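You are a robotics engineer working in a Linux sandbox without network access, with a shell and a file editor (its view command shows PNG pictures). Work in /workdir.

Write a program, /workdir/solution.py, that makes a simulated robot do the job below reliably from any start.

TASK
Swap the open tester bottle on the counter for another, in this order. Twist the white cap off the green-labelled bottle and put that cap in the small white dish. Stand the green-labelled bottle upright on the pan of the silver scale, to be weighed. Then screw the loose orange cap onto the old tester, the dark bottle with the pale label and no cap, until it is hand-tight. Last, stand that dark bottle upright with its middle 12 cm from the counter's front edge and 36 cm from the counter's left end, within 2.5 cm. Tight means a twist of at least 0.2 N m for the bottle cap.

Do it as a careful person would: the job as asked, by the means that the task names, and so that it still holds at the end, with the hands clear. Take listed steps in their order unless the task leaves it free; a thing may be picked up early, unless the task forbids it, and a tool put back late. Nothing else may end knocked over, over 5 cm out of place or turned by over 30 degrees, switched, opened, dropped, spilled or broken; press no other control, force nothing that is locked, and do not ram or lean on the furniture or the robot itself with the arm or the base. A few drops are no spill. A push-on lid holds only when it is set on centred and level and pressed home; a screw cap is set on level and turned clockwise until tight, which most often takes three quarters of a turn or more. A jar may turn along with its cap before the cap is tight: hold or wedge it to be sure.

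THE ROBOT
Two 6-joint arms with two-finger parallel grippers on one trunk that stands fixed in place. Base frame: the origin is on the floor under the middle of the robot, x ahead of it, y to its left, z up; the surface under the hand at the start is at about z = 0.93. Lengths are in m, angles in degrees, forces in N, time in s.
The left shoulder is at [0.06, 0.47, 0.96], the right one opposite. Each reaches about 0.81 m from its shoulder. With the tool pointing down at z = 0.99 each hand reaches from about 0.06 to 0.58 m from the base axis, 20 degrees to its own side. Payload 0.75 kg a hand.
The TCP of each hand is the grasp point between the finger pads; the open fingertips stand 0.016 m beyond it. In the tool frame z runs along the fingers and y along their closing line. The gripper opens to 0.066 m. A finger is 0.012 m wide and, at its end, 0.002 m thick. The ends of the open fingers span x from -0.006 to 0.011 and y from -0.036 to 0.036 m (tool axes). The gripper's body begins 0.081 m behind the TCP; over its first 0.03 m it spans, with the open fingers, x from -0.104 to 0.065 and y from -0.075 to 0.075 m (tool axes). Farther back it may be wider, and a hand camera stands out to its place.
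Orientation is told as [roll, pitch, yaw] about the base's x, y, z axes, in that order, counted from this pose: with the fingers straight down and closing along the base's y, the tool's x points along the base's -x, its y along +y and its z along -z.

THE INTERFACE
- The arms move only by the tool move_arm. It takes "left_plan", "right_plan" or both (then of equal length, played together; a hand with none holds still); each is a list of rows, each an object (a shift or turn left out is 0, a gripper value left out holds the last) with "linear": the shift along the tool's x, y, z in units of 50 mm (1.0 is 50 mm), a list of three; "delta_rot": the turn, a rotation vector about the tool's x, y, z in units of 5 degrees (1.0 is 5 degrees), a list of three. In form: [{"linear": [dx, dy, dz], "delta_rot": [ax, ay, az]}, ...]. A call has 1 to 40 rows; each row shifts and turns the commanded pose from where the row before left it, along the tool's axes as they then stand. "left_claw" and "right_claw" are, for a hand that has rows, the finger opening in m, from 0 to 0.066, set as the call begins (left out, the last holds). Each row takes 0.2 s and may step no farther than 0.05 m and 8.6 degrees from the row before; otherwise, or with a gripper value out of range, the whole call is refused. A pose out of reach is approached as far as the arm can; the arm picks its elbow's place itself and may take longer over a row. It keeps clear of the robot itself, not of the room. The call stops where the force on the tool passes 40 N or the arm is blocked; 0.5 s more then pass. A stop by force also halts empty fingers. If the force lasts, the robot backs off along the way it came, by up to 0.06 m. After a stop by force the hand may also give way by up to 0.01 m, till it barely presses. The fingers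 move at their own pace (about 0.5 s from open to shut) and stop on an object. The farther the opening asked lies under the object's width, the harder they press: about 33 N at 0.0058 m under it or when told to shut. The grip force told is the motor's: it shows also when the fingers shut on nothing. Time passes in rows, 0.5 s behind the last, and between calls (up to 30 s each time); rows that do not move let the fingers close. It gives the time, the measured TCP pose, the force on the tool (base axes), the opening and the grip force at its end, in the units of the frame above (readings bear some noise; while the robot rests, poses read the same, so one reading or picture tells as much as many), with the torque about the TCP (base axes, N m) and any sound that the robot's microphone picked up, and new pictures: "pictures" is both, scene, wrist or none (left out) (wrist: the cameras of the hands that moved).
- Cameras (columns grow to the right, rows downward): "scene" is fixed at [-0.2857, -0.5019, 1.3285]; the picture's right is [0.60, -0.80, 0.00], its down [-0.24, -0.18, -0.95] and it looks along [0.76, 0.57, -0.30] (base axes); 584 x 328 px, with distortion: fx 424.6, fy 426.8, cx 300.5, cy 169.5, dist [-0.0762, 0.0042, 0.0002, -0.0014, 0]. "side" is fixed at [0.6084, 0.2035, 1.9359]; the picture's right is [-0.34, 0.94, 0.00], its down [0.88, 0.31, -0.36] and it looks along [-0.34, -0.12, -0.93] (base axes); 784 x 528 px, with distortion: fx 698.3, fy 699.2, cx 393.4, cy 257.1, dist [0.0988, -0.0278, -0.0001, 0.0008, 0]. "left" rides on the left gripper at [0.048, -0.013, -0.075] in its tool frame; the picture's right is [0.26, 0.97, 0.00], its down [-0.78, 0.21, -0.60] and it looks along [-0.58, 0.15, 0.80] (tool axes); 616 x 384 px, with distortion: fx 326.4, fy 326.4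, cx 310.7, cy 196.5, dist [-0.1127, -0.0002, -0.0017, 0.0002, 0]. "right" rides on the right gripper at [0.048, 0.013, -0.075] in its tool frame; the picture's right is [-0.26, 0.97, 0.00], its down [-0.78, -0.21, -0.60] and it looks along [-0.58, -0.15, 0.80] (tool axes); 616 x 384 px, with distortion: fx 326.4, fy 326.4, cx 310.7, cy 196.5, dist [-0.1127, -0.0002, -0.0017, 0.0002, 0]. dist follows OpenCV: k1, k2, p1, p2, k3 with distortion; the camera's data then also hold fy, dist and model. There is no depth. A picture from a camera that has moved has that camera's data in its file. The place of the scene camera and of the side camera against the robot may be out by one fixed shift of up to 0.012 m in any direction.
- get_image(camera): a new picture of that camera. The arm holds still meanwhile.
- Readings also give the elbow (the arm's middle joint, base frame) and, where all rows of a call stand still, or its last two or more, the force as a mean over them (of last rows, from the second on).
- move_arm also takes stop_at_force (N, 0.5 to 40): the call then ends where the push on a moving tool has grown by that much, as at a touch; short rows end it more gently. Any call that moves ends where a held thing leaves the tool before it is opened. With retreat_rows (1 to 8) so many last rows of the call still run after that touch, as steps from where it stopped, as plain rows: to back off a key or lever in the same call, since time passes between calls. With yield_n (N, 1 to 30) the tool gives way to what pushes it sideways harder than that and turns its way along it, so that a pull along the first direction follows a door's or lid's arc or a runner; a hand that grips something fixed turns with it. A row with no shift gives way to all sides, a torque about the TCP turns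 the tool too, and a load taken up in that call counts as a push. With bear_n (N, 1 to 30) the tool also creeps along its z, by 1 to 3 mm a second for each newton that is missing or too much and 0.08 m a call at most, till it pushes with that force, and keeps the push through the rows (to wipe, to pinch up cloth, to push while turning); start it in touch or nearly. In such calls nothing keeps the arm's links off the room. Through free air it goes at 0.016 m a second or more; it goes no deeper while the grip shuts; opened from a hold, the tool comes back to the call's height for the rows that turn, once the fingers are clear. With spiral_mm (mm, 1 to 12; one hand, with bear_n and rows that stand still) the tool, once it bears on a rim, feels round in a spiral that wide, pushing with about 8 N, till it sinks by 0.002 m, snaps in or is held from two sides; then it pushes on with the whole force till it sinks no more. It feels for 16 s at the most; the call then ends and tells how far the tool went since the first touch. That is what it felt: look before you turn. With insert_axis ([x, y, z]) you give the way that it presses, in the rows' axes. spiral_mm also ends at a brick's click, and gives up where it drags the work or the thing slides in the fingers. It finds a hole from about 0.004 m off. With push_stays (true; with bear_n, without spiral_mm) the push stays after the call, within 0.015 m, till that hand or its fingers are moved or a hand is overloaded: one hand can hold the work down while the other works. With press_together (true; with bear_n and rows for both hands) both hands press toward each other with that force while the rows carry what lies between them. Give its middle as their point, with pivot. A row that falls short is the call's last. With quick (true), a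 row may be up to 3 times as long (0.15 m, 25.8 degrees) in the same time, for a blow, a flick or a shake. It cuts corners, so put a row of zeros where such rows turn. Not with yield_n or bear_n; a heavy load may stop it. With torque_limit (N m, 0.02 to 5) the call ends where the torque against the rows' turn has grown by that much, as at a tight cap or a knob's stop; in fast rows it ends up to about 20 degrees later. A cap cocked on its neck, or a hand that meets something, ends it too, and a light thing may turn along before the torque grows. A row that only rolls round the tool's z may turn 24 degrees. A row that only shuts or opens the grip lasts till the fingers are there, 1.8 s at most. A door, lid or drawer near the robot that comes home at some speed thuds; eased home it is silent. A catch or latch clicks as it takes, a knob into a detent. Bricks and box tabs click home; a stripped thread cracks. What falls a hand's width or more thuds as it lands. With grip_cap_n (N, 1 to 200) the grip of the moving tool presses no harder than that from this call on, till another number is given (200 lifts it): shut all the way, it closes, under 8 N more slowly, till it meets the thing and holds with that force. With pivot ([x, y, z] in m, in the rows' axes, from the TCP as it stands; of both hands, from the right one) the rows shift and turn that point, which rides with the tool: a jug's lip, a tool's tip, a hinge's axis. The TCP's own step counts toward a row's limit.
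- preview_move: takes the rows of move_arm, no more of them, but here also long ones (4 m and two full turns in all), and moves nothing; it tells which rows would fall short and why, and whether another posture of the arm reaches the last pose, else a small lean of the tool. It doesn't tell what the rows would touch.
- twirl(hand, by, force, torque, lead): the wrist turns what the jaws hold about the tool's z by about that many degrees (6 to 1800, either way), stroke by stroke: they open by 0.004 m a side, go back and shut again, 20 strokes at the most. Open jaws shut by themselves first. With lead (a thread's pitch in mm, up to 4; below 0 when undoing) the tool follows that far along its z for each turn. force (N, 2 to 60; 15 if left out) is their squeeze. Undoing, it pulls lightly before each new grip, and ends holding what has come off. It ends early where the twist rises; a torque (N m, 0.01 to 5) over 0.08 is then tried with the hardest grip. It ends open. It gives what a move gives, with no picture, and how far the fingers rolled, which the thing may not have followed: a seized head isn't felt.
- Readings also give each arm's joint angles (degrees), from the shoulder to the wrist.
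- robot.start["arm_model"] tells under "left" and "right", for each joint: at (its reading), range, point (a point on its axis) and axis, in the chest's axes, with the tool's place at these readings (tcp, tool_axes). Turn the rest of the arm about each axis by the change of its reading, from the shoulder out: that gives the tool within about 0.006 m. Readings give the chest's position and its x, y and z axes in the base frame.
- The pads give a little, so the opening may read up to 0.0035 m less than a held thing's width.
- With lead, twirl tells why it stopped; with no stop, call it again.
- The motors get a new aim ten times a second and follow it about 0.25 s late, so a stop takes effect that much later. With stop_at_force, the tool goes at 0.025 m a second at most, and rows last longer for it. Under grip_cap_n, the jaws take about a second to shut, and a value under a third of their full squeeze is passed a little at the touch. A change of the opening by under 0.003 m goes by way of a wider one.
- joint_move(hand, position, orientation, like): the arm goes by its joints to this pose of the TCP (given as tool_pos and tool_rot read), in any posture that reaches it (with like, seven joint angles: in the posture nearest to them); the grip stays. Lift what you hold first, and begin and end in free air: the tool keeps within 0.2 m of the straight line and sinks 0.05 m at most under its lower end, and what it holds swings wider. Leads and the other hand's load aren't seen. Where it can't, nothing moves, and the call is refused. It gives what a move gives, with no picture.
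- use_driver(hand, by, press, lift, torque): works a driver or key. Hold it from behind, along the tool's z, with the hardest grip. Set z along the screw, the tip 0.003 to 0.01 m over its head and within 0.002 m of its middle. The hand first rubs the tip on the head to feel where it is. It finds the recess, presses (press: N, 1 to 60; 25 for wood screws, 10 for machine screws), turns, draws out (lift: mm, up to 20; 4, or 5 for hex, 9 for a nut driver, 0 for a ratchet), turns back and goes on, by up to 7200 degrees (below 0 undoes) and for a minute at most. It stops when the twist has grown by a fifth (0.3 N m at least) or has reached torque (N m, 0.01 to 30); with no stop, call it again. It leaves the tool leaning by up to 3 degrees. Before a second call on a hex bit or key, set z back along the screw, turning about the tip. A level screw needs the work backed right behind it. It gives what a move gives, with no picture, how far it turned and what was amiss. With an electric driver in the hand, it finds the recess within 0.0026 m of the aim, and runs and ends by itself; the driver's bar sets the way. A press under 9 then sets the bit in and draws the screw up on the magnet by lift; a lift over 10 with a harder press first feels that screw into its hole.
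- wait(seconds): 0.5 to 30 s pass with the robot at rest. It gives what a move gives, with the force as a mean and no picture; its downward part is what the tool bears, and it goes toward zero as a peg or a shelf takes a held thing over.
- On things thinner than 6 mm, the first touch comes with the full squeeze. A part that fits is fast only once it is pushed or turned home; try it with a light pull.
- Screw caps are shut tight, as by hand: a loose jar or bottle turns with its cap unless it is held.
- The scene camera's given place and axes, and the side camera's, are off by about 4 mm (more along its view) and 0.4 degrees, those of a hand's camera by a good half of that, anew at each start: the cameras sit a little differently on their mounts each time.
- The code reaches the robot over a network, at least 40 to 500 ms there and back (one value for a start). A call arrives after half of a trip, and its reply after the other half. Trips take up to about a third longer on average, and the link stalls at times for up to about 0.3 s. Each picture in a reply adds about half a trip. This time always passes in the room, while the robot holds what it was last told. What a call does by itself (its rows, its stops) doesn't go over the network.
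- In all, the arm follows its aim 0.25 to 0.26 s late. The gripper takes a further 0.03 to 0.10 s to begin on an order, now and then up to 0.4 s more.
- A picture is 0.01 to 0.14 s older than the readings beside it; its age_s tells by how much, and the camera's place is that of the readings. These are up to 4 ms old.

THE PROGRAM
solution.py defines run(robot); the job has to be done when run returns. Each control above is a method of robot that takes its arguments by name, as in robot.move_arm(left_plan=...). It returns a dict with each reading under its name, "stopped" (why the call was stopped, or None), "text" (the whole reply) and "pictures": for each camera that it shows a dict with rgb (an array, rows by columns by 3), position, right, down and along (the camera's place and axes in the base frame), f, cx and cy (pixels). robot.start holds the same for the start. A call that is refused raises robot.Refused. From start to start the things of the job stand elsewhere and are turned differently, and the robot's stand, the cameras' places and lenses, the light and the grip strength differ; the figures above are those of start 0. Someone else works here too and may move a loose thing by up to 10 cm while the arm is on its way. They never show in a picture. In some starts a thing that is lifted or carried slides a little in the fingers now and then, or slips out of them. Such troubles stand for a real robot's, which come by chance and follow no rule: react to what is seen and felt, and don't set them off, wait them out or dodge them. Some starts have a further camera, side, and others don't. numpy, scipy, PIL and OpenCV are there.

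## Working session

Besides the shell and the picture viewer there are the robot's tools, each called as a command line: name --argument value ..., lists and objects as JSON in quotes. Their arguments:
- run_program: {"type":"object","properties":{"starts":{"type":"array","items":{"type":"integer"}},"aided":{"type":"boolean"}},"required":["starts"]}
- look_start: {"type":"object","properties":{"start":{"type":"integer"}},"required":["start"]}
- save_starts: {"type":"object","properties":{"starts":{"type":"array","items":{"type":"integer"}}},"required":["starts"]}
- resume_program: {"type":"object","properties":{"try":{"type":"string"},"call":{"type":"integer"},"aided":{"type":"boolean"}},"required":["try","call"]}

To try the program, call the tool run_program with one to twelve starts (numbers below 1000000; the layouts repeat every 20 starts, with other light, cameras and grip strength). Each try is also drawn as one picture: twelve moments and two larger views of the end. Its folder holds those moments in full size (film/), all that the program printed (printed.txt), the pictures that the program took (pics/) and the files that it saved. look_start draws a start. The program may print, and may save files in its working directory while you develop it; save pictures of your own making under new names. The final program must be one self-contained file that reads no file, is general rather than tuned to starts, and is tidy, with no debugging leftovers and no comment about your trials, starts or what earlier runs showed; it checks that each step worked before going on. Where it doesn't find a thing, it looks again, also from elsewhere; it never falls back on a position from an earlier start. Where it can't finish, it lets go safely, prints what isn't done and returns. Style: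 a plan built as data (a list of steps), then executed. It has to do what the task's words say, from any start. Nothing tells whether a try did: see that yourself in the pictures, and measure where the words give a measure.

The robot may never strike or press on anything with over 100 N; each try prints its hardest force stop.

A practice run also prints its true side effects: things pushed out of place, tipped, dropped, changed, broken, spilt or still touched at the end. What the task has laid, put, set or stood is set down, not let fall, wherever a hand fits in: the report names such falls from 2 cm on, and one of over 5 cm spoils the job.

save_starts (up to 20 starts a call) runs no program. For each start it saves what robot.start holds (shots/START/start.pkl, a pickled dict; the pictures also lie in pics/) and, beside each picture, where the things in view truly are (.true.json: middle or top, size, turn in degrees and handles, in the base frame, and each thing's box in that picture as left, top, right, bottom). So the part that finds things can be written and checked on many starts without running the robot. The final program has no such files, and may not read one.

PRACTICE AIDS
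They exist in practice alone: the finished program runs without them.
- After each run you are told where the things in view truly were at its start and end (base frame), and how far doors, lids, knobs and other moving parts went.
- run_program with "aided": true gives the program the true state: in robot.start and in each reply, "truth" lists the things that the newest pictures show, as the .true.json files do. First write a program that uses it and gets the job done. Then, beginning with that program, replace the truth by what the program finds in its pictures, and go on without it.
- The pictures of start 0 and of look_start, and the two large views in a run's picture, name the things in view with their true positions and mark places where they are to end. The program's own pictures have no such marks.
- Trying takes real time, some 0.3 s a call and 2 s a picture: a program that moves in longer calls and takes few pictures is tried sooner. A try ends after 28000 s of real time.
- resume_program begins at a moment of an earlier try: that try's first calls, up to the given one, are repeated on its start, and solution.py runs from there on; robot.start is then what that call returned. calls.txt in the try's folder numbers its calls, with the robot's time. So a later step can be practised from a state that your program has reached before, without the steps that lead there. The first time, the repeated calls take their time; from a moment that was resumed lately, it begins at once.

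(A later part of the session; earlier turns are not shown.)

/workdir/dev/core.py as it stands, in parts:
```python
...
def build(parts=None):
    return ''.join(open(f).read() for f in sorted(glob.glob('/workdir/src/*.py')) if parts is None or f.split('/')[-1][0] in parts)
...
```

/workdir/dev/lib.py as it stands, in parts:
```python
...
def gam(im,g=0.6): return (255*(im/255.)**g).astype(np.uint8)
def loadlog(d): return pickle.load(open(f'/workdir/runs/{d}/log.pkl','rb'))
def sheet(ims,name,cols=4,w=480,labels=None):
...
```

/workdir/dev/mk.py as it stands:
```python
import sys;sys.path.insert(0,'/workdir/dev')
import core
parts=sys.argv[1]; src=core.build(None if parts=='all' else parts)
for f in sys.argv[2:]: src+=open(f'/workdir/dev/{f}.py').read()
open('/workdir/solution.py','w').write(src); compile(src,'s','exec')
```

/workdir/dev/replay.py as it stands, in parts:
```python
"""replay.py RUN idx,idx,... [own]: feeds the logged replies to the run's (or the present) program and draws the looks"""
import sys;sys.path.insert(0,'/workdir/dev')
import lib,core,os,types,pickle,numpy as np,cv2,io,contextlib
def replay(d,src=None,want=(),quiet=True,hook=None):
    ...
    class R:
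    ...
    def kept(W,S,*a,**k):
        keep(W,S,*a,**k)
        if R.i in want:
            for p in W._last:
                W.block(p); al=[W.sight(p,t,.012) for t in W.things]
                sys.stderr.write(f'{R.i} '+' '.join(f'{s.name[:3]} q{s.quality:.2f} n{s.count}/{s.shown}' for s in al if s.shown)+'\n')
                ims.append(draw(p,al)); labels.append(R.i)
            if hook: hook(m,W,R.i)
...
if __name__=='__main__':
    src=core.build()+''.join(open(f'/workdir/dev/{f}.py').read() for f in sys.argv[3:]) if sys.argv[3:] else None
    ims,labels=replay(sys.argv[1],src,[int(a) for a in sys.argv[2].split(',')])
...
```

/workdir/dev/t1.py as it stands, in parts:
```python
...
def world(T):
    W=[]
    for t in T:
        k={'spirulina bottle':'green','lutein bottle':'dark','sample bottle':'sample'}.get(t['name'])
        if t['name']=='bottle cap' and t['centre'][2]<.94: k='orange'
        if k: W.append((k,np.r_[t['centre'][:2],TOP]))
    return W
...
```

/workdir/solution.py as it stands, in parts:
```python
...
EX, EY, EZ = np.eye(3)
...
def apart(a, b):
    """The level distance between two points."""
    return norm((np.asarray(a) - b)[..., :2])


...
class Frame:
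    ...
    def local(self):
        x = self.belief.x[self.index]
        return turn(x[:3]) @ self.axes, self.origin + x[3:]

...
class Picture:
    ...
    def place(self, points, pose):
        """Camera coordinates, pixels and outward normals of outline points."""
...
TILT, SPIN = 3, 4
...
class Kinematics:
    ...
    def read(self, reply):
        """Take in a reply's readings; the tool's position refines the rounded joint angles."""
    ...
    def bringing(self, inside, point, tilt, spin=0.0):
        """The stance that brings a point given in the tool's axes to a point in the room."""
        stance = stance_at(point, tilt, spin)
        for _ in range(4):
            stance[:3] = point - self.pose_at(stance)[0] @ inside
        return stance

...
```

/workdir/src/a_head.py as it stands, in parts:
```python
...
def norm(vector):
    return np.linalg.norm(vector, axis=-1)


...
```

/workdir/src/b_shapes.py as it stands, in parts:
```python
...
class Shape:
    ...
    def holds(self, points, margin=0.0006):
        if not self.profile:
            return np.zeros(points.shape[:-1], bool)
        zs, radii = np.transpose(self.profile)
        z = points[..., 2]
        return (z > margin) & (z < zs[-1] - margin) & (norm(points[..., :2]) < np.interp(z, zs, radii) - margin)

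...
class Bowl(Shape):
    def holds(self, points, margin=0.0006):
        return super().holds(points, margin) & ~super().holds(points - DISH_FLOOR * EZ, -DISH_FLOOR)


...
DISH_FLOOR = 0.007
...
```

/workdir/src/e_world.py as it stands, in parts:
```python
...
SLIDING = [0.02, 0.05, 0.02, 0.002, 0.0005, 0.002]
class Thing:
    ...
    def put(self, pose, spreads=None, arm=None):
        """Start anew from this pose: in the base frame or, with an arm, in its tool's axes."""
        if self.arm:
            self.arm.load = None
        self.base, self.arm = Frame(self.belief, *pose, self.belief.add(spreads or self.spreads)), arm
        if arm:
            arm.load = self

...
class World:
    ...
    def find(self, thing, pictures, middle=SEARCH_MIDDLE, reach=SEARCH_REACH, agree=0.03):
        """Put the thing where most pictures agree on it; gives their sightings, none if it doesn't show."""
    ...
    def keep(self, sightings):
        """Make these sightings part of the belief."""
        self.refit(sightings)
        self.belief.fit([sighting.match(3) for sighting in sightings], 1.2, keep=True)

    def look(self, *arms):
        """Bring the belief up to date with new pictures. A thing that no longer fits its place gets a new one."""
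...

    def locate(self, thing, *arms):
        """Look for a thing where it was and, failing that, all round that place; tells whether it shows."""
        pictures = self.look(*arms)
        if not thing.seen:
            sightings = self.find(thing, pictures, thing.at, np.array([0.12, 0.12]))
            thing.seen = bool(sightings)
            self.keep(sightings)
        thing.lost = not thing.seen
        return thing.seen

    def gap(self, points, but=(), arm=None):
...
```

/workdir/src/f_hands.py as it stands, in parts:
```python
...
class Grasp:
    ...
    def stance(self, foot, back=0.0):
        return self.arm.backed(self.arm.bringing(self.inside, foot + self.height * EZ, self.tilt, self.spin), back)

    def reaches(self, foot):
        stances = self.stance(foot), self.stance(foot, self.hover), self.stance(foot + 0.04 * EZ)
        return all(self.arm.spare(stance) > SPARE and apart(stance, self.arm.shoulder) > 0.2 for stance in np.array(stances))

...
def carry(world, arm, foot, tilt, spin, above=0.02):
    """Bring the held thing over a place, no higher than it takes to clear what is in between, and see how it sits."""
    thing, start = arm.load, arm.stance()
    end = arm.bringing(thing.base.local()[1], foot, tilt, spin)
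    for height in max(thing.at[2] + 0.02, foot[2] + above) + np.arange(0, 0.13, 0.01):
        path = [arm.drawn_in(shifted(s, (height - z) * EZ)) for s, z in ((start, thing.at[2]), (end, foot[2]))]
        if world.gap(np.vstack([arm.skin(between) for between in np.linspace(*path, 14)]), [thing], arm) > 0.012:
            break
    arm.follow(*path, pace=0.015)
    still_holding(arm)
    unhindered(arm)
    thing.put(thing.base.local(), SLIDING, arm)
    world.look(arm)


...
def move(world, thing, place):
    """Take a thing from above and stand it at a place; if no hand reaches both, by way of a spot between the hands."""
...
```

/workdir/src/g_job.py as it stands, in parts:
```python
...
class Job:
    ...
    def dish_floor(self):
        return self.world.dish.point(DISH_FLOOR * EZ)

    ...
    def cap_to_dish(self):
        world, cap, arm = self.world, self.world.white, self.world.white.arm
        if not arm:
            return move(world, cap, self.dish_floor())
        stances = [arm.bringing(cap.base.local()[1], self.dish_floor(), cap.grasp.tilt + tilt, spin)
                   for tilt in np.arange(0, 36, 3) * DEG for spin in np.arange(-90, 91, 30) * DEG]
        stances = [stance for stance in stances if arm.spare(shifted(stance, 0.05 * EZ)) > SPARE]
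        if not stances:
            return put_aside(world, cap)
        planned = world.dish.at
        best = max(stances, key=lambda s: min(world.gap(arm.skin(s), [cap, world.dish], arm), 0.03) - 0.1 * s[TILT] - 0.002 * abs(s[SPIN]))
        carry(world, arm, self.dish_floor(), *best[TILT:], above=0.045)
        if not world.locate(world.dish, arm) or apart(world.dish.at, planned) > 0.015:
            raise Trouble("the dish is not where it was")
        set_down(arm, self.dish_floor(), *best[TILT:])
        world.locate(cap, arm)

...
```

```bash
cd /workdir; cat > dev/sub.py <<'E'
def sub(f,a,b):
    f='/workdir/src/'+f if '/' not in f else f
    s=open(f).read(); assert s.count(a)==1,(f,a,s.count(a)); open(f,'w').write(s.replace(a,b))
E
python3 - <<'E'
import sys; sys.path.insert(0,'dev')
from sub import sub
sub('f_hands.py','apart(stance, self.arm.shoulder) > 0.2 for stance in np.array(stances))','apart(stance[:3], self.arm.shoulder) > 0.2 for stance in stances)')
sub('b_shapes.py','''        return super().holds(points, margin) & ~super().holds(points - DISH_FLOOR * EZ, -DISH_FLOOR)
''','''        """What lies in it is in plain view."""
        return np.zeros(points.shape[:-1], bool)
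''')
sub('e_world.py','''    def locate(self, thing, *arms):
        """Look for a thing where it was and, failing that, all round that place; tells whether it shows."""
        pictures = self.look(*arms)
        if not thing.seen:
            sightings = self.find(thing, pictures, thing.at, np.array([0.12, 0.12]))
            thing.seen = bool(sightings)
            self.keep(sightings)
        thing.lost = not thing.seen
        return thing.seen
''','''    def shows(self, thing, pictures):
        """Whether the last look showed a thing where it was or, failing that, somewhere round that place."""
        if not thing.seen and not thing.arm:
            sightings = self.find(thing, pictures, thing.at, np.array([0.12, 0.12]))
            thing.seen = bool(sightings)
            self.keep(sightings)
        thing.lost = not thing.seen and not thing.arm
        return not thing.lost

    def locate(self, thing, arm):
        return self.shows(thing, self.look(arm))
''')
sub('f_hands.py','''    thing.put(thing.base.local(), SLIDING, arm)
    world.look(arm)''','''    thing.put(thing.base.local(), SLIDING, arm)
    return world.look(arm)''')
sub('g_job.py','''        carry(world, arm, self.dish_floor(), *best[TILT:], above=0.045)
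        if not world.locate(world.dish, arm) or''','''        pictures = carry(world, arm, self.dish_floor(), *best[TILT:], above=0.045)
        if not world.shows(world.dish, pictures) or''')
sub('g_job.py','''        if not arm:
            return move(world, cap, self.dish_floor())
        stances = [arm.bringing(cap.base.local()[1], self.dish_floor(), cap.grasp.tilt + tilt, spin)''','''        if not arm or cap.grasp.tilt:
            return move(world, cap, self.dish_floor())
        stances = [arm.bringing(cap.base.local()[1], self.dish_floor(), tilt, spin)''')
E
python3 dev/mk.py all hooks harness; python3 - <<'E'
import sys; sys.path.insert(0,'/workdir/dev')
import replay
replay.replay('010_start0',open('/workdir/solution.py').read(),quiet=False)
E
cat /tmp/dbg.txt
```

```text
calls 7 pics 4 cpu 0
STEP 1 find the things and the counter's corner Nonediverged at 7
```

run_program --starts '[0,1,2,4,6,7]' --aided true

```text
start 0: the program ran to its end; ended at 424 s after 236 calls; force stops 0; side effects: none; picture: runs/011_start0/film.png
truly, at the start (base frame, m): spirulina bottle middle [0.45, -0.06, 0.974], turned -90.0 degrees; bottle cap middle [0.45, -0.06, 1.013], turned -90.0 degrees; sample dish middle [0.396, -0.262, 0.947], turned 54.0 degrees; scale pan top [0.498, 0.12, 0.948], turned -90.0 degrees; lutein bottle middle [0.56, -0.1, 0.979], turned -90.0 degrees; stocking counter top [0.61, -0.501, 0.93], turned -90.0 degrees; scale tare button middle [0.394, 0.065, 0.949], slid to -0.0 (shut 0.0, open 0.002); bottle cap middle [0.57, -0.21, 0.936], turned -90.0 degrees; bottle cap middle [0.545, -0.45, 1.036], turned -30.0 degrees; collagen bottle middle [0.545, -0.45, 0.987], turned -30.0 degrees; bottle cap middle [0.675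, -0.18, 1.008], turned 66.0 degrees; scale middle [0.48, 0.12, 0.939], turned -90.0 degrees; bottle cap middle [0.67, -0.33, 1.008], turned -80.0 degrees; sample bottle middle [0.675, -0.18, 0.971], turned 66.0 degrees; sample bottle middle [0.67, -0.33, 0.971], turned -80.0 degrees
truly, at the end (base frame, m): spirulina bottle middle [0.498, 0.119, 0.992], turned -60.0 degrees; bottle cap middle [0.396, -0.263, 0.946], turned 128.0 degrees; sample dish middle [0.395, -0.263, 0.947], turned 54.0 degrees; scale pan top [0.498, 0.12, 0.948], turned -90.0 degrees; lutein bottle middle [0.352, -0.102, 0.979], turned -70.0 degrees; bottle cap middle [0.352, -0.102, 1.025], turned 139.0 degrees; collagen bottle middle [0.545, -0.45, 0.987], turned -30.0 degrees; bottle cap middle [0.56, -0.58, 1.016], turned -15.0 degrees; scale middle [0.48, 0.12, 0.939], turned -90.0 degrees; scale tare button middle [0.394, 0.065, 0.949], slid to -0.0 (shut 0.0, open 0.002); calcium bottle middle [0.56, -0.58, 0.976], turned -15.0 degrees; bottle cap middle [0.67, -0.33, 1.008], turned -80.0 degrees; sample bottle middle [0.67, -0.33, 0.971], turned -80.0 degrees; bottle cap middle [0.54, -0.68, 1.009], turned -60.0 degrees; bottle cap middle [0.675, -0.18, 1.008], turned 66.0 degrees; zinc bottle middle [0.54, -0.68, 0.972], turned -60.0 degrees
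truly, parts that move: scale tare button slides from 0 (shut) to 2 (open) mm: -0 at the start, -0 to -0 on the way, -0 at the end; printer power switch turns from -12 (shut) to 12 (open) degrees: 12 at the start, 12 to 12 on the way, 12 at the end; print button slides from 0 (shut) to 3 (open) mm: -0 at the start, -0 to -0 on the way, -0 at the end; cards drawer slides from 0 (shut) to 400 (open) mm: 0 at the start, 0 to 0 on the way, 0 at the end; spray bottle trigger turns from 0 (shut) to 20 (open) degrees: -0 at the start, -0 to -0 on the way, -0 at the end
Trouble with 'put the white cap in the dish': the dish is not where it was.
Done.
calls 237 pics 50 cpu 25

start 1: the program ran to its end; ended at 519 s after 243 calls; force stops 0; side effects: none; picture: runs/011_start1/film.png
truly, at the start (base frame, m): spirulina bottle middle [0.45, -0.11, 0.974], turned -90.0 degrees; bottle cap middle [0.45, -0.11, 1.013], turned -90.0 degrees; sample dish middle [0.429, -0.285, 0.947], turned -2.0 degrees; scale pan top [0.498, 0.07, 0.948], turned -90.0 degrees; lutein bottle middle [0.552, -0.138, 0.979], turned 135.0 degrees; stocking counter top [0.61, -0.552, 0.93], turned -90.0 degrees; bottle cap middle [0.545, -0.5, 1.036], turned -30.0 degrees; bottle cap middle [0.57, -0.26, 0.936], turned -90.0 degrees; collagen bottle middle [0.545, -0.5, 0.987], turned -30.0 degrees; scale tare button middle [0.394, 0.015, 0.949], slid to -0.0 (shut 0.0, open 0.002); bottle cap middle [0.675, -0.23, 1.008], turned 66.0 degrees; bottle cap middle [0.67, -0.38, 1.008], turned -80.0 degrees; sample bottle middle [0.675, -0.23, 0.971], turned 66.0 degrees; sample bottle middle [0.67, -0.38, 0.971], turned -80.0 degrees
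truly, at the end (base frame, m): spirulina bottle middle [0.499, 0.068, 0.992], turned -50.0 degrees; bottle cap middle [0.425, -0.287, 0.946], turned 144.0 degrees; sample dish middle [0.425, -0.286, 0.947], turned -5.0 degrees; scale pan top [0.498, 0.07, 0.948], turned -90.0 degrees; lutein bottle middle [0.35, -0.153, 0.979], turned 152.0 degrees; stocking counter top [0.61, -0.552, 0.93], turned -90.0 degrees; bottle cap middle [0.35, -0.153, 1.024], turned 143.0 degrees; bottle cap middle [0.545, -0.5, 1.036], turned -30.0 degrees; collagen bottle middle [0.545, -0.5, 0.987], turned -30.0 degrees; scale middle [0.48, 0.07, 0.939], turned -90.0 degrees; bottle cap middle [0.56, -0.63, 1.016], turned -15.0 degrees; bottle cap middle [0.67, -0.38, 1.008], turned -80.0 degrees; scale tare button middle [0.394, 0.015, 0.949], slid to -0.0 (shut 0.0, open 0.002); bottle cap middle [0.64, -0.54, 1.008], turned 40.0 degrees; calcium bottle middle [0.56, -0.63, 0.976], turned -15.0 degrees; sample bottle middle [0.67, -0.38, 0.971], turned -80.0 degrees
truly, parts that move: scale tare button slides from 0 (shut) to 2 (open) mm: -0 at the start, -0 to -0 on the way, -0 at the end; printer power switch turns from -12 (shut) to 12 (open) degrees: 12 at the start, 12 to 12 on the way, 12 at the end; print button slides from 0 (shut) to 3 (open) mm: -0 at the start, -0 to -0 on the way, -0 at the end; cards drawer slides from 0 (shut) to 400 (open) mm: 0 at the start, 0 to 0 on the way, 0 at the end; spray bottle trigger turns from 0 (shut) to 20 (open) degrees: -0 at the start, -0 to -0 on the way, -0 at the end; printer lid turns from 0 (shut) to 105 (open) degrees: -0 at the start, -0 to -0 on the way, -0 at the end
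Trouble with 'bring the dark bottle between the hands': the dark bottle is not where it was.
Trouble with 'set the orange cap on the dark bottle': the orange cap did not sink onto the neck.
Done.
calls 244 pics 53 cpu 24

start 2: the program ran to its end; ended at 359 s after 145 calls; force stops 0; side effects: none; picture: runs/011_start2/film.png
truly, at the start (base frame, m): spirulina bottle middle [0.5, -0.11, 0.974], turned -90.0 degrees; bottle cap middle [0.5, -0.11, 1.013], turned -90.0 degrees; sample dish middle [0.557, -0.359, 0.947], turned 116.0 degrees; scale pan top [0.548, 0.07, 0.948], turned -90.0 degrees; lutein bottle middle [0.596, -0.142, 0.979], turned 124.0 degrees; stocking counter top [0.66, -0.552, 0.93], turned -90.0 degrees; bottle cap middle [0.595, -0.5, 1.036], turned -30.0 degrees; bottle cap middle [0.62, -0.26, 0.936], turned -90.0 degrees; scale tare button middle [0.444, 0.015, 0.949], slid to -0.0 (shut 0.0, open 0.002); collagen bottle middle [0.595, -0.5, 0.987], turned -30.0 degrees
truly, at the end (base frame, m): spirulina bottle middle [0.343, 0.144, 0.974], turned -59.0 degrees; bottle cap middle [0.378, -0.287, 0.939], turned 159.0 degrees; sample dish middle [0.557, -0.359, 0.947], turned 116.0 degrees; scale pan top [0.548, 0.07, 0.948], turned -90.0 degrees; lutein bottle middle [0.596, -0.142, 0.979], turned 124.0 degrees; stocking counter top [0.66, -0.552, 0.93], turned -90.0 degrees; bottle cap middle [0.595, -0.5, 1.036], turned -30.0 degrees; collagen bottle middle [0.595, -0.5, 0.987], turned -30.0 degrees; bottle cap middle [0.62, -0.26, 0.936], turned -90.0 degrees; scale tare button middle [0.444, 0.015, 0.949], slid to -0.0 (shut 0.0, open 0.002); scale middle [0.53, 0.07, 0.939], turned -90.0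 degrees; bottle cap middle [0.61, -0.63, 1.016], turned -15.0 degrees; bottle cap middle [0.72, -0.38, 1.008], turned -80.0 degrees; calcium bottle middle [0.61, -0.63, 0.976], turned -15.0 degrees; bottle cap middle [0.69, -0.54, 1.008], turned 40.0 degrees
truly, parts that move: scale tare button slides from 0 (shut) to 2 (open) mm: -0 at the start, -0 to -0 on the way, -0 at the end; printer power switch turns from -12 (shut) to 12 (open) degrees: 12 at the start, 12 to 12 on the way, 12 at the end; print button slides from 0 (shut) to 3 (open) mm: -0 at the start, -0 to -0 on the way, -0 at the end; cards drawer slides from 0 (shut) to 400 (open) mm: 0 at the start, 0 to 0 on the way, 0 at the end
Trouble with 'put the white cap in the dish': the dish is not where it was.
Trouble with 'put the white cap in the dish': the dish is not where it was.
Trouble with 'put the white cap in the dish': the dish is not where it was.
Trouble with 'put the white cap in the dish': the dish is not where it was.
Trouble with 'put the white cap in the dish': the dish is not where it was.
Not done: put the white cap in the dish; stand the green-labelled bottle on the pan; bring the dark bottle between the hands; bring the orange cap within reach; hold the dark bottle; set the orange cap on the dark bottle; screw the orange cap tight; stand the dark bottle in its place; take the hands clear.
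calls 146 pics 37 cpu 22

start 4: the program ran to its end; ended at 483 s after 251 calls; force stops 0; side effects: none; picture: runs/011_start4/film.png
truly, at the start (base frame, m): spirulina bottle middle [0.45, -0.06, 0.974], turned -90.0 degrees; bottle cap middle [0.45, -0.06, 1.013], turned -90.0 degrees; sample dish middle [0.455, -0.277, 0.947], turned 2.0 degrees; scale pan top [0.498, 0.12, 0.948], turned -90.0 degrees; lutein bottle middle [0.541, -0.097, 0.979], turned 114.0 degrees; bottle cap middle [0.545, -0.45, 1.036], turned -30.0 degrees; bottle cap middle [0.57, -0.21, 0.936], turned -90.0 degrees; scale tare button middle [0.394, 0.065, 0.949], slid to -0.0 (shut 0.0, open 0.002); collagen bottle middle [0.545, -0.45, 0.987], turned -30.0 degrees; bottle cap middle [0.675, -0.18, 1.008], turned 66.0 degrees; bottle cap middle [0.67, -0.33, 1.008], turned -80.0 degrees; sample bottle middle [0.675, -0.18, 0.971], turned 66.0 degrees
truly, at the end (base frame, m): spirulina bottle middle [0.502, 0.119, 0.992], turned -56.0 degrees; bottle cap middle [0.45, -0.278, 0.946], turned 142.0 degrees; sample dish middle [0.452, -0.278, 0.947], turned 2.0 degrees; scale pan top [0.498, 0.12, 0.948], turned -90.0 degrees; lutein bottle middle [0.295, -0.122, 0.979], turned 134.0 degrees; stocking counter top [0.61, -0.502, 0.93], turned -90.0 degrees; bottle cap middle [0.548, -0.462, 1.036], turned -34.0 degrees; collagen bottle middle [0.548, -0.462, 0.987], turned -34.0 degrees; bottle cap middle [0.554, -0.375, 0.936], turned -105.0 degrees; bottle cap middle [0.56, -0.58, 1.016], turned -15.0 degrees; scale middle [0.48, 0.12, 0.939], turned -90.0 degrees; scale tare button middle [0.394, 0.065, 0.949], slid to -0.0 (shut 0.0, open 0.002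); calcium bottle middle [0.56, -0.58, 0.976], turned -15.0 degrees; bottle cap middle [0.64, -0.49, 1.008], turned 40.0 degrees; bottle cap middle [0.67, -0.33, 1.008], turned -80.0 degrees; vitamin bottle middle [0.64, -0.49, 0.971], turned 40.0 degrees
truly, parts that move: scale tare button slides from 0 (shut) to 2 (open) mm: -0 at the start, -0 to -0 on the way, -0 at the end; printer power switch turns from -12 (shut) to 12 (open) degrees: 12 at the start, 12 to 12 on the way, 12 at the end; print button slides from 0 (shut) to 3 (open) mm: -0 at the start, -0 to -0 on the way, -0 at the end; cards drawer slides from 0 (shut) to 400 (open) mm: 0 at the start, 0 to 0 on the way, 0 at the end; spray bottle trigger turns from 0 (shut) to 20 (open) degrees: -0 at the start, -0 to -0 on the way, -0 at the end; printer lid turns from 0 (shut) to 105 (open) degrees: -0 at the start, -0 to -0 on the way, -0 at the end
Trouble with 'put the white cap in the dish': the dish is not where it was.
Trouble with 'set the orange cap on the dark bottle': the orange cap is not where it was.
Trouble with 'set the orange cap on the dark bottle': the orange cap is not where it was.
Trouble with 'set the orange cap on the dark bottle': the orange cap is not where it was.
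Trouble with 'set the orange cap on the dark bottle': the orange cap is not where it was.
Trouble with 'set the orange cap on the dark bottle': the orange cap is not where it was.
Not done: hold the dark bottle; set the orange cap on the dark bottle; screw the orange cap tight; stand the dark bottle in its place; take the hands clear.
calls 252 pics 58 cpu 27

start 6: the program ran to its end; ended at 314 s after 137 calls; force stops 0; side effects: none; picture: runs/011_start6/film.png
truly, at the start (base frame, m): spirulina bottle middle [0.5, -0.11, 0.974], turned -90.0 degrees; bottle cap middle [0.5, -0.11, 1.013], turned -90.0 degrees; sample dish middle [0.556, -0.363, 0.947], turned 79.0 degrees; scale pan top [0.548, 0.07, 0.948], turned -90.0 degrees; lutein bottle middle [0.615, -0.146, 0.979], turned -105.0 degrees; stocking counter top [0.66, -0.551, 0.93], turned -90.0 degrees; scale tare button middle [0.444, 0.015, 0.949], slid to -0.0 (shut 0.0, open 0.002); bottle cap middle [0.62, -0.26, 0.936], turned -90.0 degrees; scale middle [0.53, 0.07, 0.939], turned -90.0 degrees; bottle cap middle [0.595, -0.5, 1.036], turned -30.0 degrees
truly, at the end (base frame, m): spirulina bottle middle [0.336, -0.105, 0.974], turned -75.0 degrees; bottle cap middle [0.378, -0.287, 0.939], turned 154.0 degrees; sample dish middle [0.556, -0.363, 0.947], turned 79.0 degrees; scale pan top [0.548, 0.07, 0.948], turned -90.0 degrees; lutein bottle middle [0.615, -0.146, 0.979], turned -105.0 degrees; stocking counter top [0.66, -0.551, 0.93], turned -90.0 degrees; bottle cap middle [0.595, -0.5, 1.036], turned -30.0 degrees; collagen bottle middle [0.595, -0.5, 0.987], turned -30.0 degrees; bottle cap middle [0.62, -0.26, 0.936], turned -90.0 degrees; scale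 tare button middle [0.444, 0.015, 0.949], slid to -0.0 (shut 0.0, open 0.002); scale middle [0.53, 0.07, 0.939], turned -90.0 degrees; bottle cap middle [0.61, -0.63, 1.016], turned -15.0 degrees; bottle cap middle [0.72, -0.38, 1.008], turned -80.0 degrees
truly, parts that move: scale tare button slides from 0 (shut) to 2 (open) mm: -0 at the start, -0 to -0 on the way, -0 at the end; printer power switch turns from -12 (shut) to 12 (open) degrees: 12 at the start, 12 to 12 on the way, 12 at the end; print button slides from 0 (shut) to 3 (open) mm: -0 at the start, -0 to -0 on the way, -0 at the end; cards drawer slides from 0 (shut) to 400 (open) mm: 0 at the start, 0 to 0 on the way, 0 at the end
Trouble with 'put the white cap in the dish': the dish is not where it was.
Trouble with 'put the white cap in the dish': the dish is not where it was.
Trouble with 'put the white cap in the dish': the dish is not where it was.
Trouble with 'put the white cap in the dish': the dish is not where it was.
Trouble with 'put the white cap in the dish': the dish is not where it was.
Not done: put the white cap in the dish; stand the green-labelled bottle on the pan; bring the dark bottle between the hands; bring the orange cap within reach; hold the dark bottle; set the orange cap on the dark bottle; screw the orange cap tight; stand the dark bottle in its place; take the hands clear.
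calls 138 pics 36 cpu 21

start 7: the program ran to its end; ended at 464 s after 256 calls; force stops 0; side effects: none; picture: runs/011_start7/film.png
truly, at the start (base frame, m): spirulina bottle middle [0.45, 0.24, 0.974], turned -90.0 degrees; bottle cap middle [0.45, 0.24, 1.013], turned -90.0 degrees; sample dish middle [0.464, -0.026, 0.947], turned -163.0 degrees; scale pan top [0.498, 0.42, 0.948], turned -90.0 degrees; lutein bottle middle [0.571, 0.211, 0.979], turned 12.0 degrees; scale tare button middle [0.394, 0.365, 0.949], slid to -0.0 (shut 0.0, open 0.002); bottle cap middle [0.54, -0.38, 1.009], turned -60.0 degrees; scale middle [0.48, 0.42, 0.939], turned -90.0 degrees; bottle cap middle [0.535, -0.62, 1.017], turned -70.0 degrees; zinc bottle middle [0.54, -0.38, 0.972], turned -60.0 degrees; fish oil bottle middle [0.535, -0.62, 0.975], turned -70.0 degrees; bottle cap middle [0.56, -0.28, 1.016], turned -15.0 degrees; calcium bottle middle [0.56, -0.28, 0.976], turned -15.0 degrees; bottle cap middle [0.645, -0.37, 1.032], turned 170.0 degrees; bottle cap middle [0.64, -0.59, 1.032], turned -50.0 degrees; bottle cap middle [0.56, -0.73, 1.036], turned -80.0 degrees
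truly, at the end (base frame, m): spirulina bottle middle [0.502, 0.419, 0.992], turned -69.0 degrees; bottle cap middle [0.463, -0.032, 0.946], turned 123.0 degrees; sample dish middle [0.464, -0.029, 0.947], turned -162.0 degrees; scale pan top [0.498, 0.42, 0.948], turned -90.0 degrees; lutein bottle middle [0.35, 0.203, 0.979], turned -14.0 degrees; stocking counter top [0.61, -0.201, 0.93], turned -90.0 degrees; bottle cap middle [0.35, 0.203, 1.025], turned -113.0 degrees; scale tare button middle [0.394, 0.365, 0.949], slid to -0.0 (shut 0.0, open 0.002); bottle cap middle [0.54, -0.38, 1.009], turned -60.0 degrees; scale middle [0.48, 0.42, 0.939], turned -90.0 degrees; bottle cap middle [0.56, -0.28, 1.016], turned -15.0 degrees; zinc bottle middle [0.54, -0.38, 0.972], turned -60.0 degrees; calcium bottle middle [0.56, -0.28, 0.976], turned -15.0 degrees; bottle cap middle [0.545, -0.15, 1.036], turned -30.0 degrees; bottle cap middle [0.645, -0.37, 1.032], turned 170.0 degrees; collagen bottle middle [0.545, -0.15, 0.987], turned -30.0 degrees
truly, parts that move: scale tare button slides from 0 (shut) to 2 (open) mm: -0 at the start, -0 to -0 on the way, -0 at the end; printer power switch turns from -12 (shut) to 12 (open) degrees: 12 at the start, 12 to 12 on the way, 12 at the end; cards drawer slides from 0 (shut) to 400 (open) mm: 0 at the start, 0 to 0 on the way, 0 at the end; print button slides from 0 (shut) to 3 (open) mm: -0 at the start, -0 to -0 on the way, -0 at the end; spray bottle trigger turns from 0 (shut) to 20 (open) degrees: -0 at the start, -0 to -0 on the way, -0 at the end; printer lid turns from 0 (shut) to 105 (open) degrees: -0 at the start, -0 to -0 on the way, -0 at the end
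Trouble with 'put the white cap in the dish': the dish is not where it was.
Trouble with 'stand the green-labelled bottle on the pan': the green-labelled bottle is not where it was.
Done.
calls 257 pics 53 cpu 26
```

```bash
cd /workdir; for s in 4; do cut -c1-170 runs/011_start$s/dbg.txt; done; for s in 0 1 7; do echo == $s; sed -n '/bring the dark/,$p' runs/011_start$s/dbg.txt | cut -c1-230| grep -v "^  look.*gre" ; done
```

```text
STEP 1 find the things and the counter's corner None
STEP 25 bring the green-labelled bottle between the hands None
  look 26 r gre* -5,1,0 | dar* -4,0,0 | ora* -6,-1,0
  look 28 r gre* -5,1,0 | dar* -4,0,0 | ora* -6,-1,0
  look 32 r gre*^ -6,2,1 | ora* -6,0,0
  look 37 r gre* -7,1,0 | ora* -6,0,0
STEP 38 hold the green-labelled bottle right
  look 42 l gre* -5,0,0 | dar* -3,-1,0 | ora* -5,-2,0
  look 45 l gre* -5,0,0 | dar* -3,-2,0 | ora* -4,-2,0
STEP 48 twist the white cap off right
  look 49 r gre*^ -5,-1,0
  look 51 r gre*^ -5,0,0
  tw 56 -0.09 -0.1 -0.09 -0.06 -0.1 -0.05
STEP 80 put the white cap in the dish right
  look 81 r gre^ -5,0,0 | whi*^ -6,-1,0 t1 | ora* -4,-2,0
TROUBLE 81 the dish is not where it was
STEP 82 see where a thing has got to right
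  look 89 r gre* -4,3,0 | whi*^ -6,1,0 t23
  look 91 r gre* -4,2,0 | whi*^ -6,1,0 t24 | dis* -6,-2,0
STEP 92 put the white cap in the dish right
  look 93 r whi*^ -5,-1,1 | dis* -6,-2,0
  look 98 r whi* -5,-1,0 | dis* -3,0,0 | ora* -4,-2,0
STEP 99 stand the green-labelled bottle on the pan right
  look 101 l gre* -4,0,0 | whi* -6,-2,0 | dis* -4,-1,0 | dar* -2,-2,0
  look 104 l gre* -4,0,0 | whi* -5,-2,0 | dis* -4,-1,0 | dar* -2,-2,0
  look 108 l gre*^ -3,0,1 t1
  look 115 l gre* -2,-1,0 | whi* -6,-2,0 | dar* -3,-2,0
STEP 116 bring the dark bottle between the hands right
  look 118 r gre* -2,-1,0 | dar* -3,-3,0 | ora* -5,-3,0
  look 120 r dar* -4,-3,0 | ora* -5,-3,0
  look 124 r dar*^ -5,-2,1 | ora* -5,-3,0
  look 129 r gre* -2,-2,0 | dar* -5,-1,-1 | ora* -5,-3,0
STEP 130 bring the orange cap within reach right
  look 131 r ora* -5,-3,0
  look 134 r ora* -6,-3,0
  look 138 r ora*^ -9,-2,2 t1
  look 145 r ora* -8,-2,0
STEP 146 hold the dark bottle right
  look 150 l dar* -5,-1,-1 | ora -9,-2,0
  look 153 l dar* -5,-1,0 | ora -9,-2,0
STEP 157 set the orange cap on the dark bottle right
  look 158 r dar^ -5,-1,1 | ora -9,-2,0
TROUBLE 159 the orange cap is not where it was
STEP 160 see where a thing has got to right
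  look 167 r dis* -5,-1,0 | ora* -7,-2,0
STEP 168 hold the dark bottle right
  look 172 l dar* -4,-1,0
  look 175 l dar* -4,-1,0
STEP 178 set the orange cap on the dark bottle right
  look 179 r dar^ -6,0,0
TROUBLE 180 the orange cap is not where it was
STEP 181 see where a thing has got to right
  look 188 r dis* -5,-1,0 | ora* -7,-2,0
STEP 189 hold the dark bottle right
  look 193 l dar* -5,-1,0
  look 195 l dar* -5,-1,0
STEP 198 set the orange cap on the dark bottle right
  look 199 r dar^ -5,0,0
TROUBLE 200 the orange cap is not where it was
STEP 201 see where a thing has got to right
  look 208 r dis* -5,-1,0 | ora* -6,-2,0
STEP 209 hold the dark bottle right
  look 213 l dar* -5,-1,0
  look 215 l dar* -5,-1,0
STEP 218 set the orange cap on the dark bottle right
  look 219 r dar^ -5,-1,0 | ora* -6,-2,0
  look 221 r dar^ -5,-1,0
TROUBLE 222 the orange cap is not where it was
STEP 223 see where a thing has got to right
  look 230 r dis* -5,-1,0 | ora* -6,-2,0
STEP 231 hold the dark bottle right
  look 235 l dar* -5,-1,0
  look 237 l dar* -5,0,0
STEP 240 set the orange cap on the dark bottle right
  look 241 r dar^ -6,0,0
TROUBLE 242 the orange cap is not where it was
STEP 243 see where a thing has got to right
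  look 250 r dis* -5,-1,0 | ora* -6,-2,0
== 0
STEP 124 bring the dark bottle between the hands right
  look 128 r dar* 4,-2,0 | ora* 4,-3,0
  look 134 r dar*^ 3,-3,1 t2 | ora* 4,-3,0
STEP 140 bring the orange cap within reach right
  look 141 r ora* 3,-3,0
  look 143 r ora* 3,-2,0
  look 147 r ora*^ 1,-2,2 t2
  look 152 r ora* 0,-2,0
STEP 153 hold the dark bottle right
  look 157 l dar* 4,-2,0
  look 159 l dar* 4,-2,0 | ora* 1,-1,0
STEP 162 set the orange cap on the dark bottle right
  look 163 r dar^ 3,-1,0 | ora* 2,-1,0
  look 165 r dar^ 3,-1,0 | ora* 2,-1,0
  look 169 r dar^ 3,-1,0 | ora*^ 2,-1,2 t2
  look 171 rl dar^ 3,-1,2 | ora*^ 2,-1,1 t2
  look 173 rl dar^ 3,-1,2 | ora*^ 2,0,0 t2
  look 176 rl dar*^ 3,-1,0 | ora*^ 2,-1,1
STEP 177 screw the orange cap tight right
  tw 177 0.04 0.09 0.1 0.11 0.08 0.08 0.07 0.05 0.09 0.04 0.09 0.08 0.11 0.09 0.11 0.08 0.08 0.07 0.12 0.08 0.09 0.07 0.09 0.07 0.08 0.1 0.1 0.08 0.31 0.35 0.46
STEP 224 stand the dark bottle in its place right
  look 226 l dar^ 3,0,1 t1
STEP 231 see where a thing has got to right
STEP 236 take the hands clear right
== 1
STEP 100 bring the dark bottle between the hands right
TROUBLE 103 the dark bottle is not where it was
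STEP 104 bring the dark bottle between the hands right
  look 111 r dar*^ 4,-3,0
STEP 119 bring the orange cap within reach right
  look 120 r ora* 5,-1,0
  look 122 r ora* 5,-1,0
  look 129 r ora*^ 5,1,1
  look 134 r ora* 5,0,0
STEP 135 hold the dark bottle right
  look 139 l dar* 4,-1,0
  look 141 l dar* 4,-1,0
STEP 147 set the orange cap on the dark bottle right
  look 148 r dar^ 4,0,-1 | ora* 5,0,0
  look 150 r dar^ 5,0,-1 | ora* 5,0,0
  look 154 r dar*^ 2,1,0 | ora*^ 4,0,1 t1
  look 156 rl dar*^ 2,1,-4 | ora*^ 4,-1,2 t1
  look 158 rl dar^ 2,1,-4 | ora*^ 4,-1,1 t1
  look 162 rl dar*^ 1,1,-4 | ora*^ 4,-2,1 t1
TROUBLE 162 the orange cap did not sink onto the neck
STEP 163 set the orange cap on the dark bottle right
  look 164 r dar*^ 1,1,-4 | ora*^ 4,0,2 t1
  look 166 rl dar*^ 1,1,-4 | ora*^ 4,-1,2 t1
  look 168 rl dar*^ 1,1,-2 | ora*^ 0,2,-2 t1
  look 173 rl dar*^ 5,0,2 t1 | ora*^ 4,0,1 t1
STEP 174 screw the orange cap tight right
  tw 174 0.12 0.07 0.08 0.07 0.09 0.1 0.04 0.07 0.04 0.06 0.11 0.1 0.13 0.09 0.1 0.07 0.09 0.1 0.09 0.1 0.11 0.08 0.11 0.07 0.11 0.08 0.06 0.07 0.2 0.39 0.87
STEP 230 stand the dark bottle in its place right
  look 232 l dar*^ 5,1,-2
STEP 238 see where a thing has got to right
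STEP 243 take the hands clear right
== 7
STEP 130 bring the dark bottle between the hands right
  look 131 l dar* -2,0,0 | ora* -2,-1,0
  look 133 l dar* -3,0,0 | ora* -3,0,0
  look 138 l dar*^ -3,-1,0
  look 143 l whi* -3,-1,0 | dis* -4,1,0 | dar* -2,-1,0
STEP 144 bring the orange cap within reach left
  look 145 l ora* -3,0,0
  look 147 l ora* -4,0,0
  look 151 l ora*^ -6,1,1 t1
  look 156 l ora* -7,2,0
STEP 157 hold the dark bottle left
  look 161 r dar* -4,-1,0 | ora* -5,0,0
  look 165 r dar* -3,-1,0 | ora* -5,0,0
STEP 170 set the orange cap on the dark bottle left
  look 171 l dar^ -4,-1,1 | ora* -5,0,0
  look 174 l dar^ -4,-1,1 t1 | ora* -5,1,0
  look 178 l dar*^ -2,-4,3 t1 | ora^ -5,-1,0 t1
  look 180 lr dar^ -2,-4,2 t1 | ora^ -5,-2,1 t1
  look 182 lr dar^ -2,-4,3 t1 | ora^ -5,-1,1 t1
  look 184 lr dar^ -3,-3,2 t1 | ora*^ -5,-2,0 t1
STEP 185 screw the orange cap tight left
  tw 185 0.03 0.09 0.03 0.04 0.05 0.0 0.09 0.07 0.04 0.1 0.11 0.09 0.09 0.1 0.12 0.07 0.15 0.1 0.1 0.13 0.12 0.1 0.07 0.04 0.08 0.08 0.11 0.08 0.1 0.08 0.07 0.11 0.08 0.11 0.29 0.33 0.43
STEP 243 stand the dark bottle in its place left
  look 245 r dar^ -3,-3,1 t1
STEP 251 see where a thing has got to left
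STEP 256 take the hands clear left
```

```bash
cd /workdir; cat > dev/multi.py <<'E'
"""multi.py [-p] RUN:idx,idx RUN:idx ... : overlays of several runs on one sheet (-p: present code)"""
import sys;sys.path.insert(0,'/workdir/dev')
import replay,lib,core
a=sys.argv[1:]; src=None; cols=3
if a[0]=='-p': a=a[1:]; src=core.build()+''.join(open(f'/workdir/dev/{f}.py').read() for f in('hooks','harness'))
ims=[];labels=[]
for x in a:
    r,i=x.split(':'); r=r.replace('s','_start') if '_' not in r else r
    m,l=replay.replay(r,src,[int(k) for k in i.split(',')]); ims+=m; labels+=[f'{r[-8:]} {k}' for k in l]
lib.sheet(ims,'a',min(len(ims),cols),520,labels)
E
python3 - <<'E'
import sys; sys.path.insert(0,'/workdir/dev')
from sub import sub
sub('/workdir/dev/replay.py',"if R.i in want:\n","if R.i in want and R.i not in labels:\n")
E
grep -n look runs/011_start2/dbg.txt | tail -12 | cut -c1-150; python3 dev/multi.py 011s4:81,158,219,221 011s2:82 011s1:154,156 011s7:178
```

```text
25:  look 108 r gre^ -2,-1,4 t50 | whi*^ -5,0,0 t24 | dis* -7,-3,0
27:  look 110 r gre^ -2,-1,4 t50 | whi*^ -6,-1,0 t1
30:  look 113 r gre^ -2,-1,4 t50 | whi*^ -7,-2,0 t24 | dar* -3,-3,0
31:  look 115 r gre^ -2,-1,4 t50 | whi*^ -5,-1,0 t23 | dis* -8,-3,0 | dar* -3,-3,0
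33:  look 117 r gre^ -2,-1,4 t50 | whi*^ -6,-1,0
36:  look 120 r gre^ -3,-1,4 t50 | whi*^ -7,-1,1 t23 | dar* -3,-3,0
37:  look 122 r gre^ -3,-1,4 t50 | whi*^ -5,-1,0 t24 | dis* -8,-3,0
39:  look 124 r gre^ -3,-1,4 t50 | whi*^ -6,-2,0
42:  look 127 r gre^ -3,-1,4 t50 | whi*^ -6,-1,0 t23 | dar* -3,-2,0
43:  look 129 r gre^ -2,-1,4 t50 | whi*^ -5,0,0 t24 | dis* -8,-3,0
44:  look 131 r gre^ -2,-2,4 t50 | whi*^ -6,0,0 t1 | dar* -3,-2,0 | ora* -5,-3,0
45:  look 138 l gre^ -6,2,4 t381 whi q0.76 n16/17 ora q0.57 n30/37 dis q0.64 n10/10
158 ora q0.39 n19/24
219 ora q0.43 n23/24
221 ora q0.39 n18/24
154 dar q0.71 n12/13 whi q0.27 n4/5 ora q0.48 n23/26 dis q0.54 n6/6 sca q0.53 n22/27 cou q0.81 n17/17
156 dar q0.36 n13/27 whi q0.31 n4/7 ora q0.45 n22/26 dis q0.52 n5/5 sca q0.49 n16/22 cou q0.81 n17/17
156 dar q0.44 n44/87 ora q0.35 n14/25
178 dar q0.71 n12/13 ora q0.39 n20/28 cou q0.76 n25/29
```

View /workdir/v/a.png

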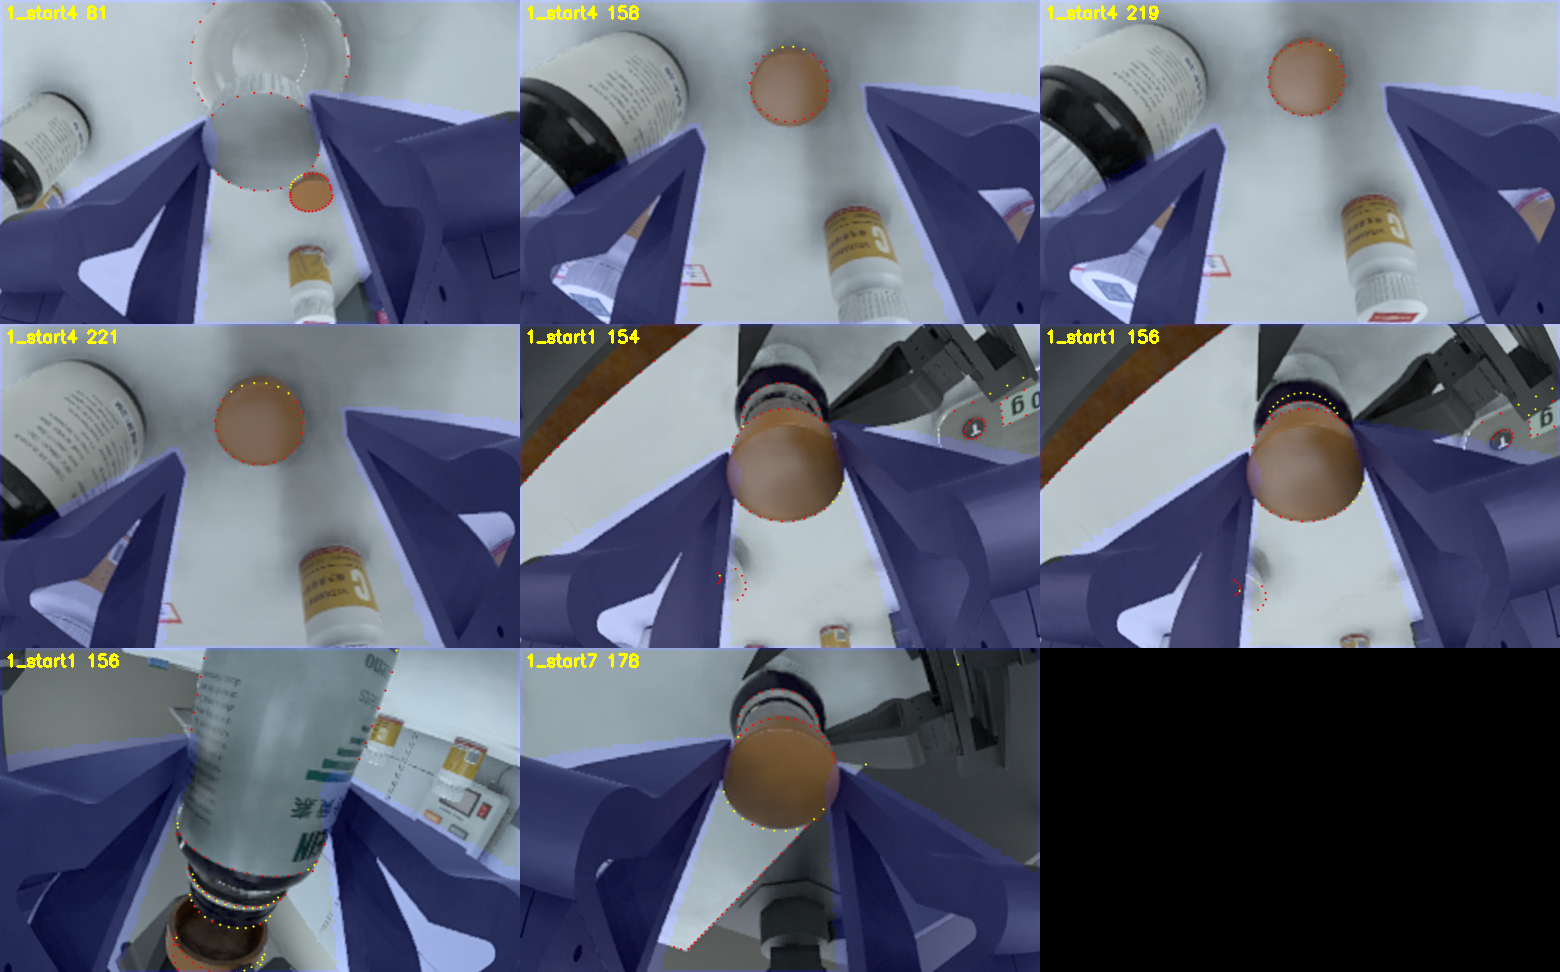

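```bash
cd /workdir; cat > /tmp/z.py <<'E'
import sys;sys.path.insert(0,'/workdir/dev')
import lib,numpy as np,cv2
ims=[]
for s,i,c,box in [(1,154,'right',(230,20,400,170)),(7,178,'left',(220,20,390,170)),(0,169,'right',(230,20,400,170)),(1,156,'left',(190,230,360,380)),(7,180,'right',(240,230,410,380)),(0,171,'left',(190,230,360,380)),(1,111,'right',(190,80,430,290)),(7,138,'left',(190,80,430,290)),(0,134,'right',(190,80,430,290))]:
    L=lib.loadlog(f'011_start{s}'); r=L[i][2]; im=lib.gam(r['pictures'][c]['rgb'],.6)[box[1]:box[3],box[0]:box[2]]; ims.append(im)
lib.sheet(ims,'a',3,480)
for s,ii in (1,(158,162,168,173)),(7,(182,184)),(0,(173,176)):
    L=lib.loadlog(f'011_start{s}')
    for i in ii:
        T=L[i][2]['truth']; d=[t for t in T if t['name']=='lutein bottle'][0]; c=min([t for t in T if t['name']=='bottle cap'],key=lambda t:np.linalg.norm(np.subtract(t['centre'],d['centre'])))
        print(s,i,np.subtract(c['centre'],d['centre']),d['centre'],d['tilt'],c['tilt'])
E
python3 /tmp/z.py
```

```text
1 158 [-0.004  0.002  0.055] [0.291, -0.102, 0.979] 0 1
1 162 [-0.003  0.003  0.055] [0.292, -0.102, 0.979] 0 1
1 168 [-0.003  0.002  0.059] [0.292, -0.102, 0.979] 0 1
1 173 [0.   0.   0.05] [0.292, -0.102, 0.979] 1 1
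7 182 [ 0.004 -0.006  0.061] [0.331, 0.12, 0.987] 1 1
7 184 [ 0.003 -0.004  0.056] [0.33, 0.12, 0.986] 1 1
0 173 [0.001 0.    0.064] [0.292, -0.119, 0.979] 0 2
0 176 [0.   0.   0.05] [0.292, -0.119, 0.979] 0 0
```

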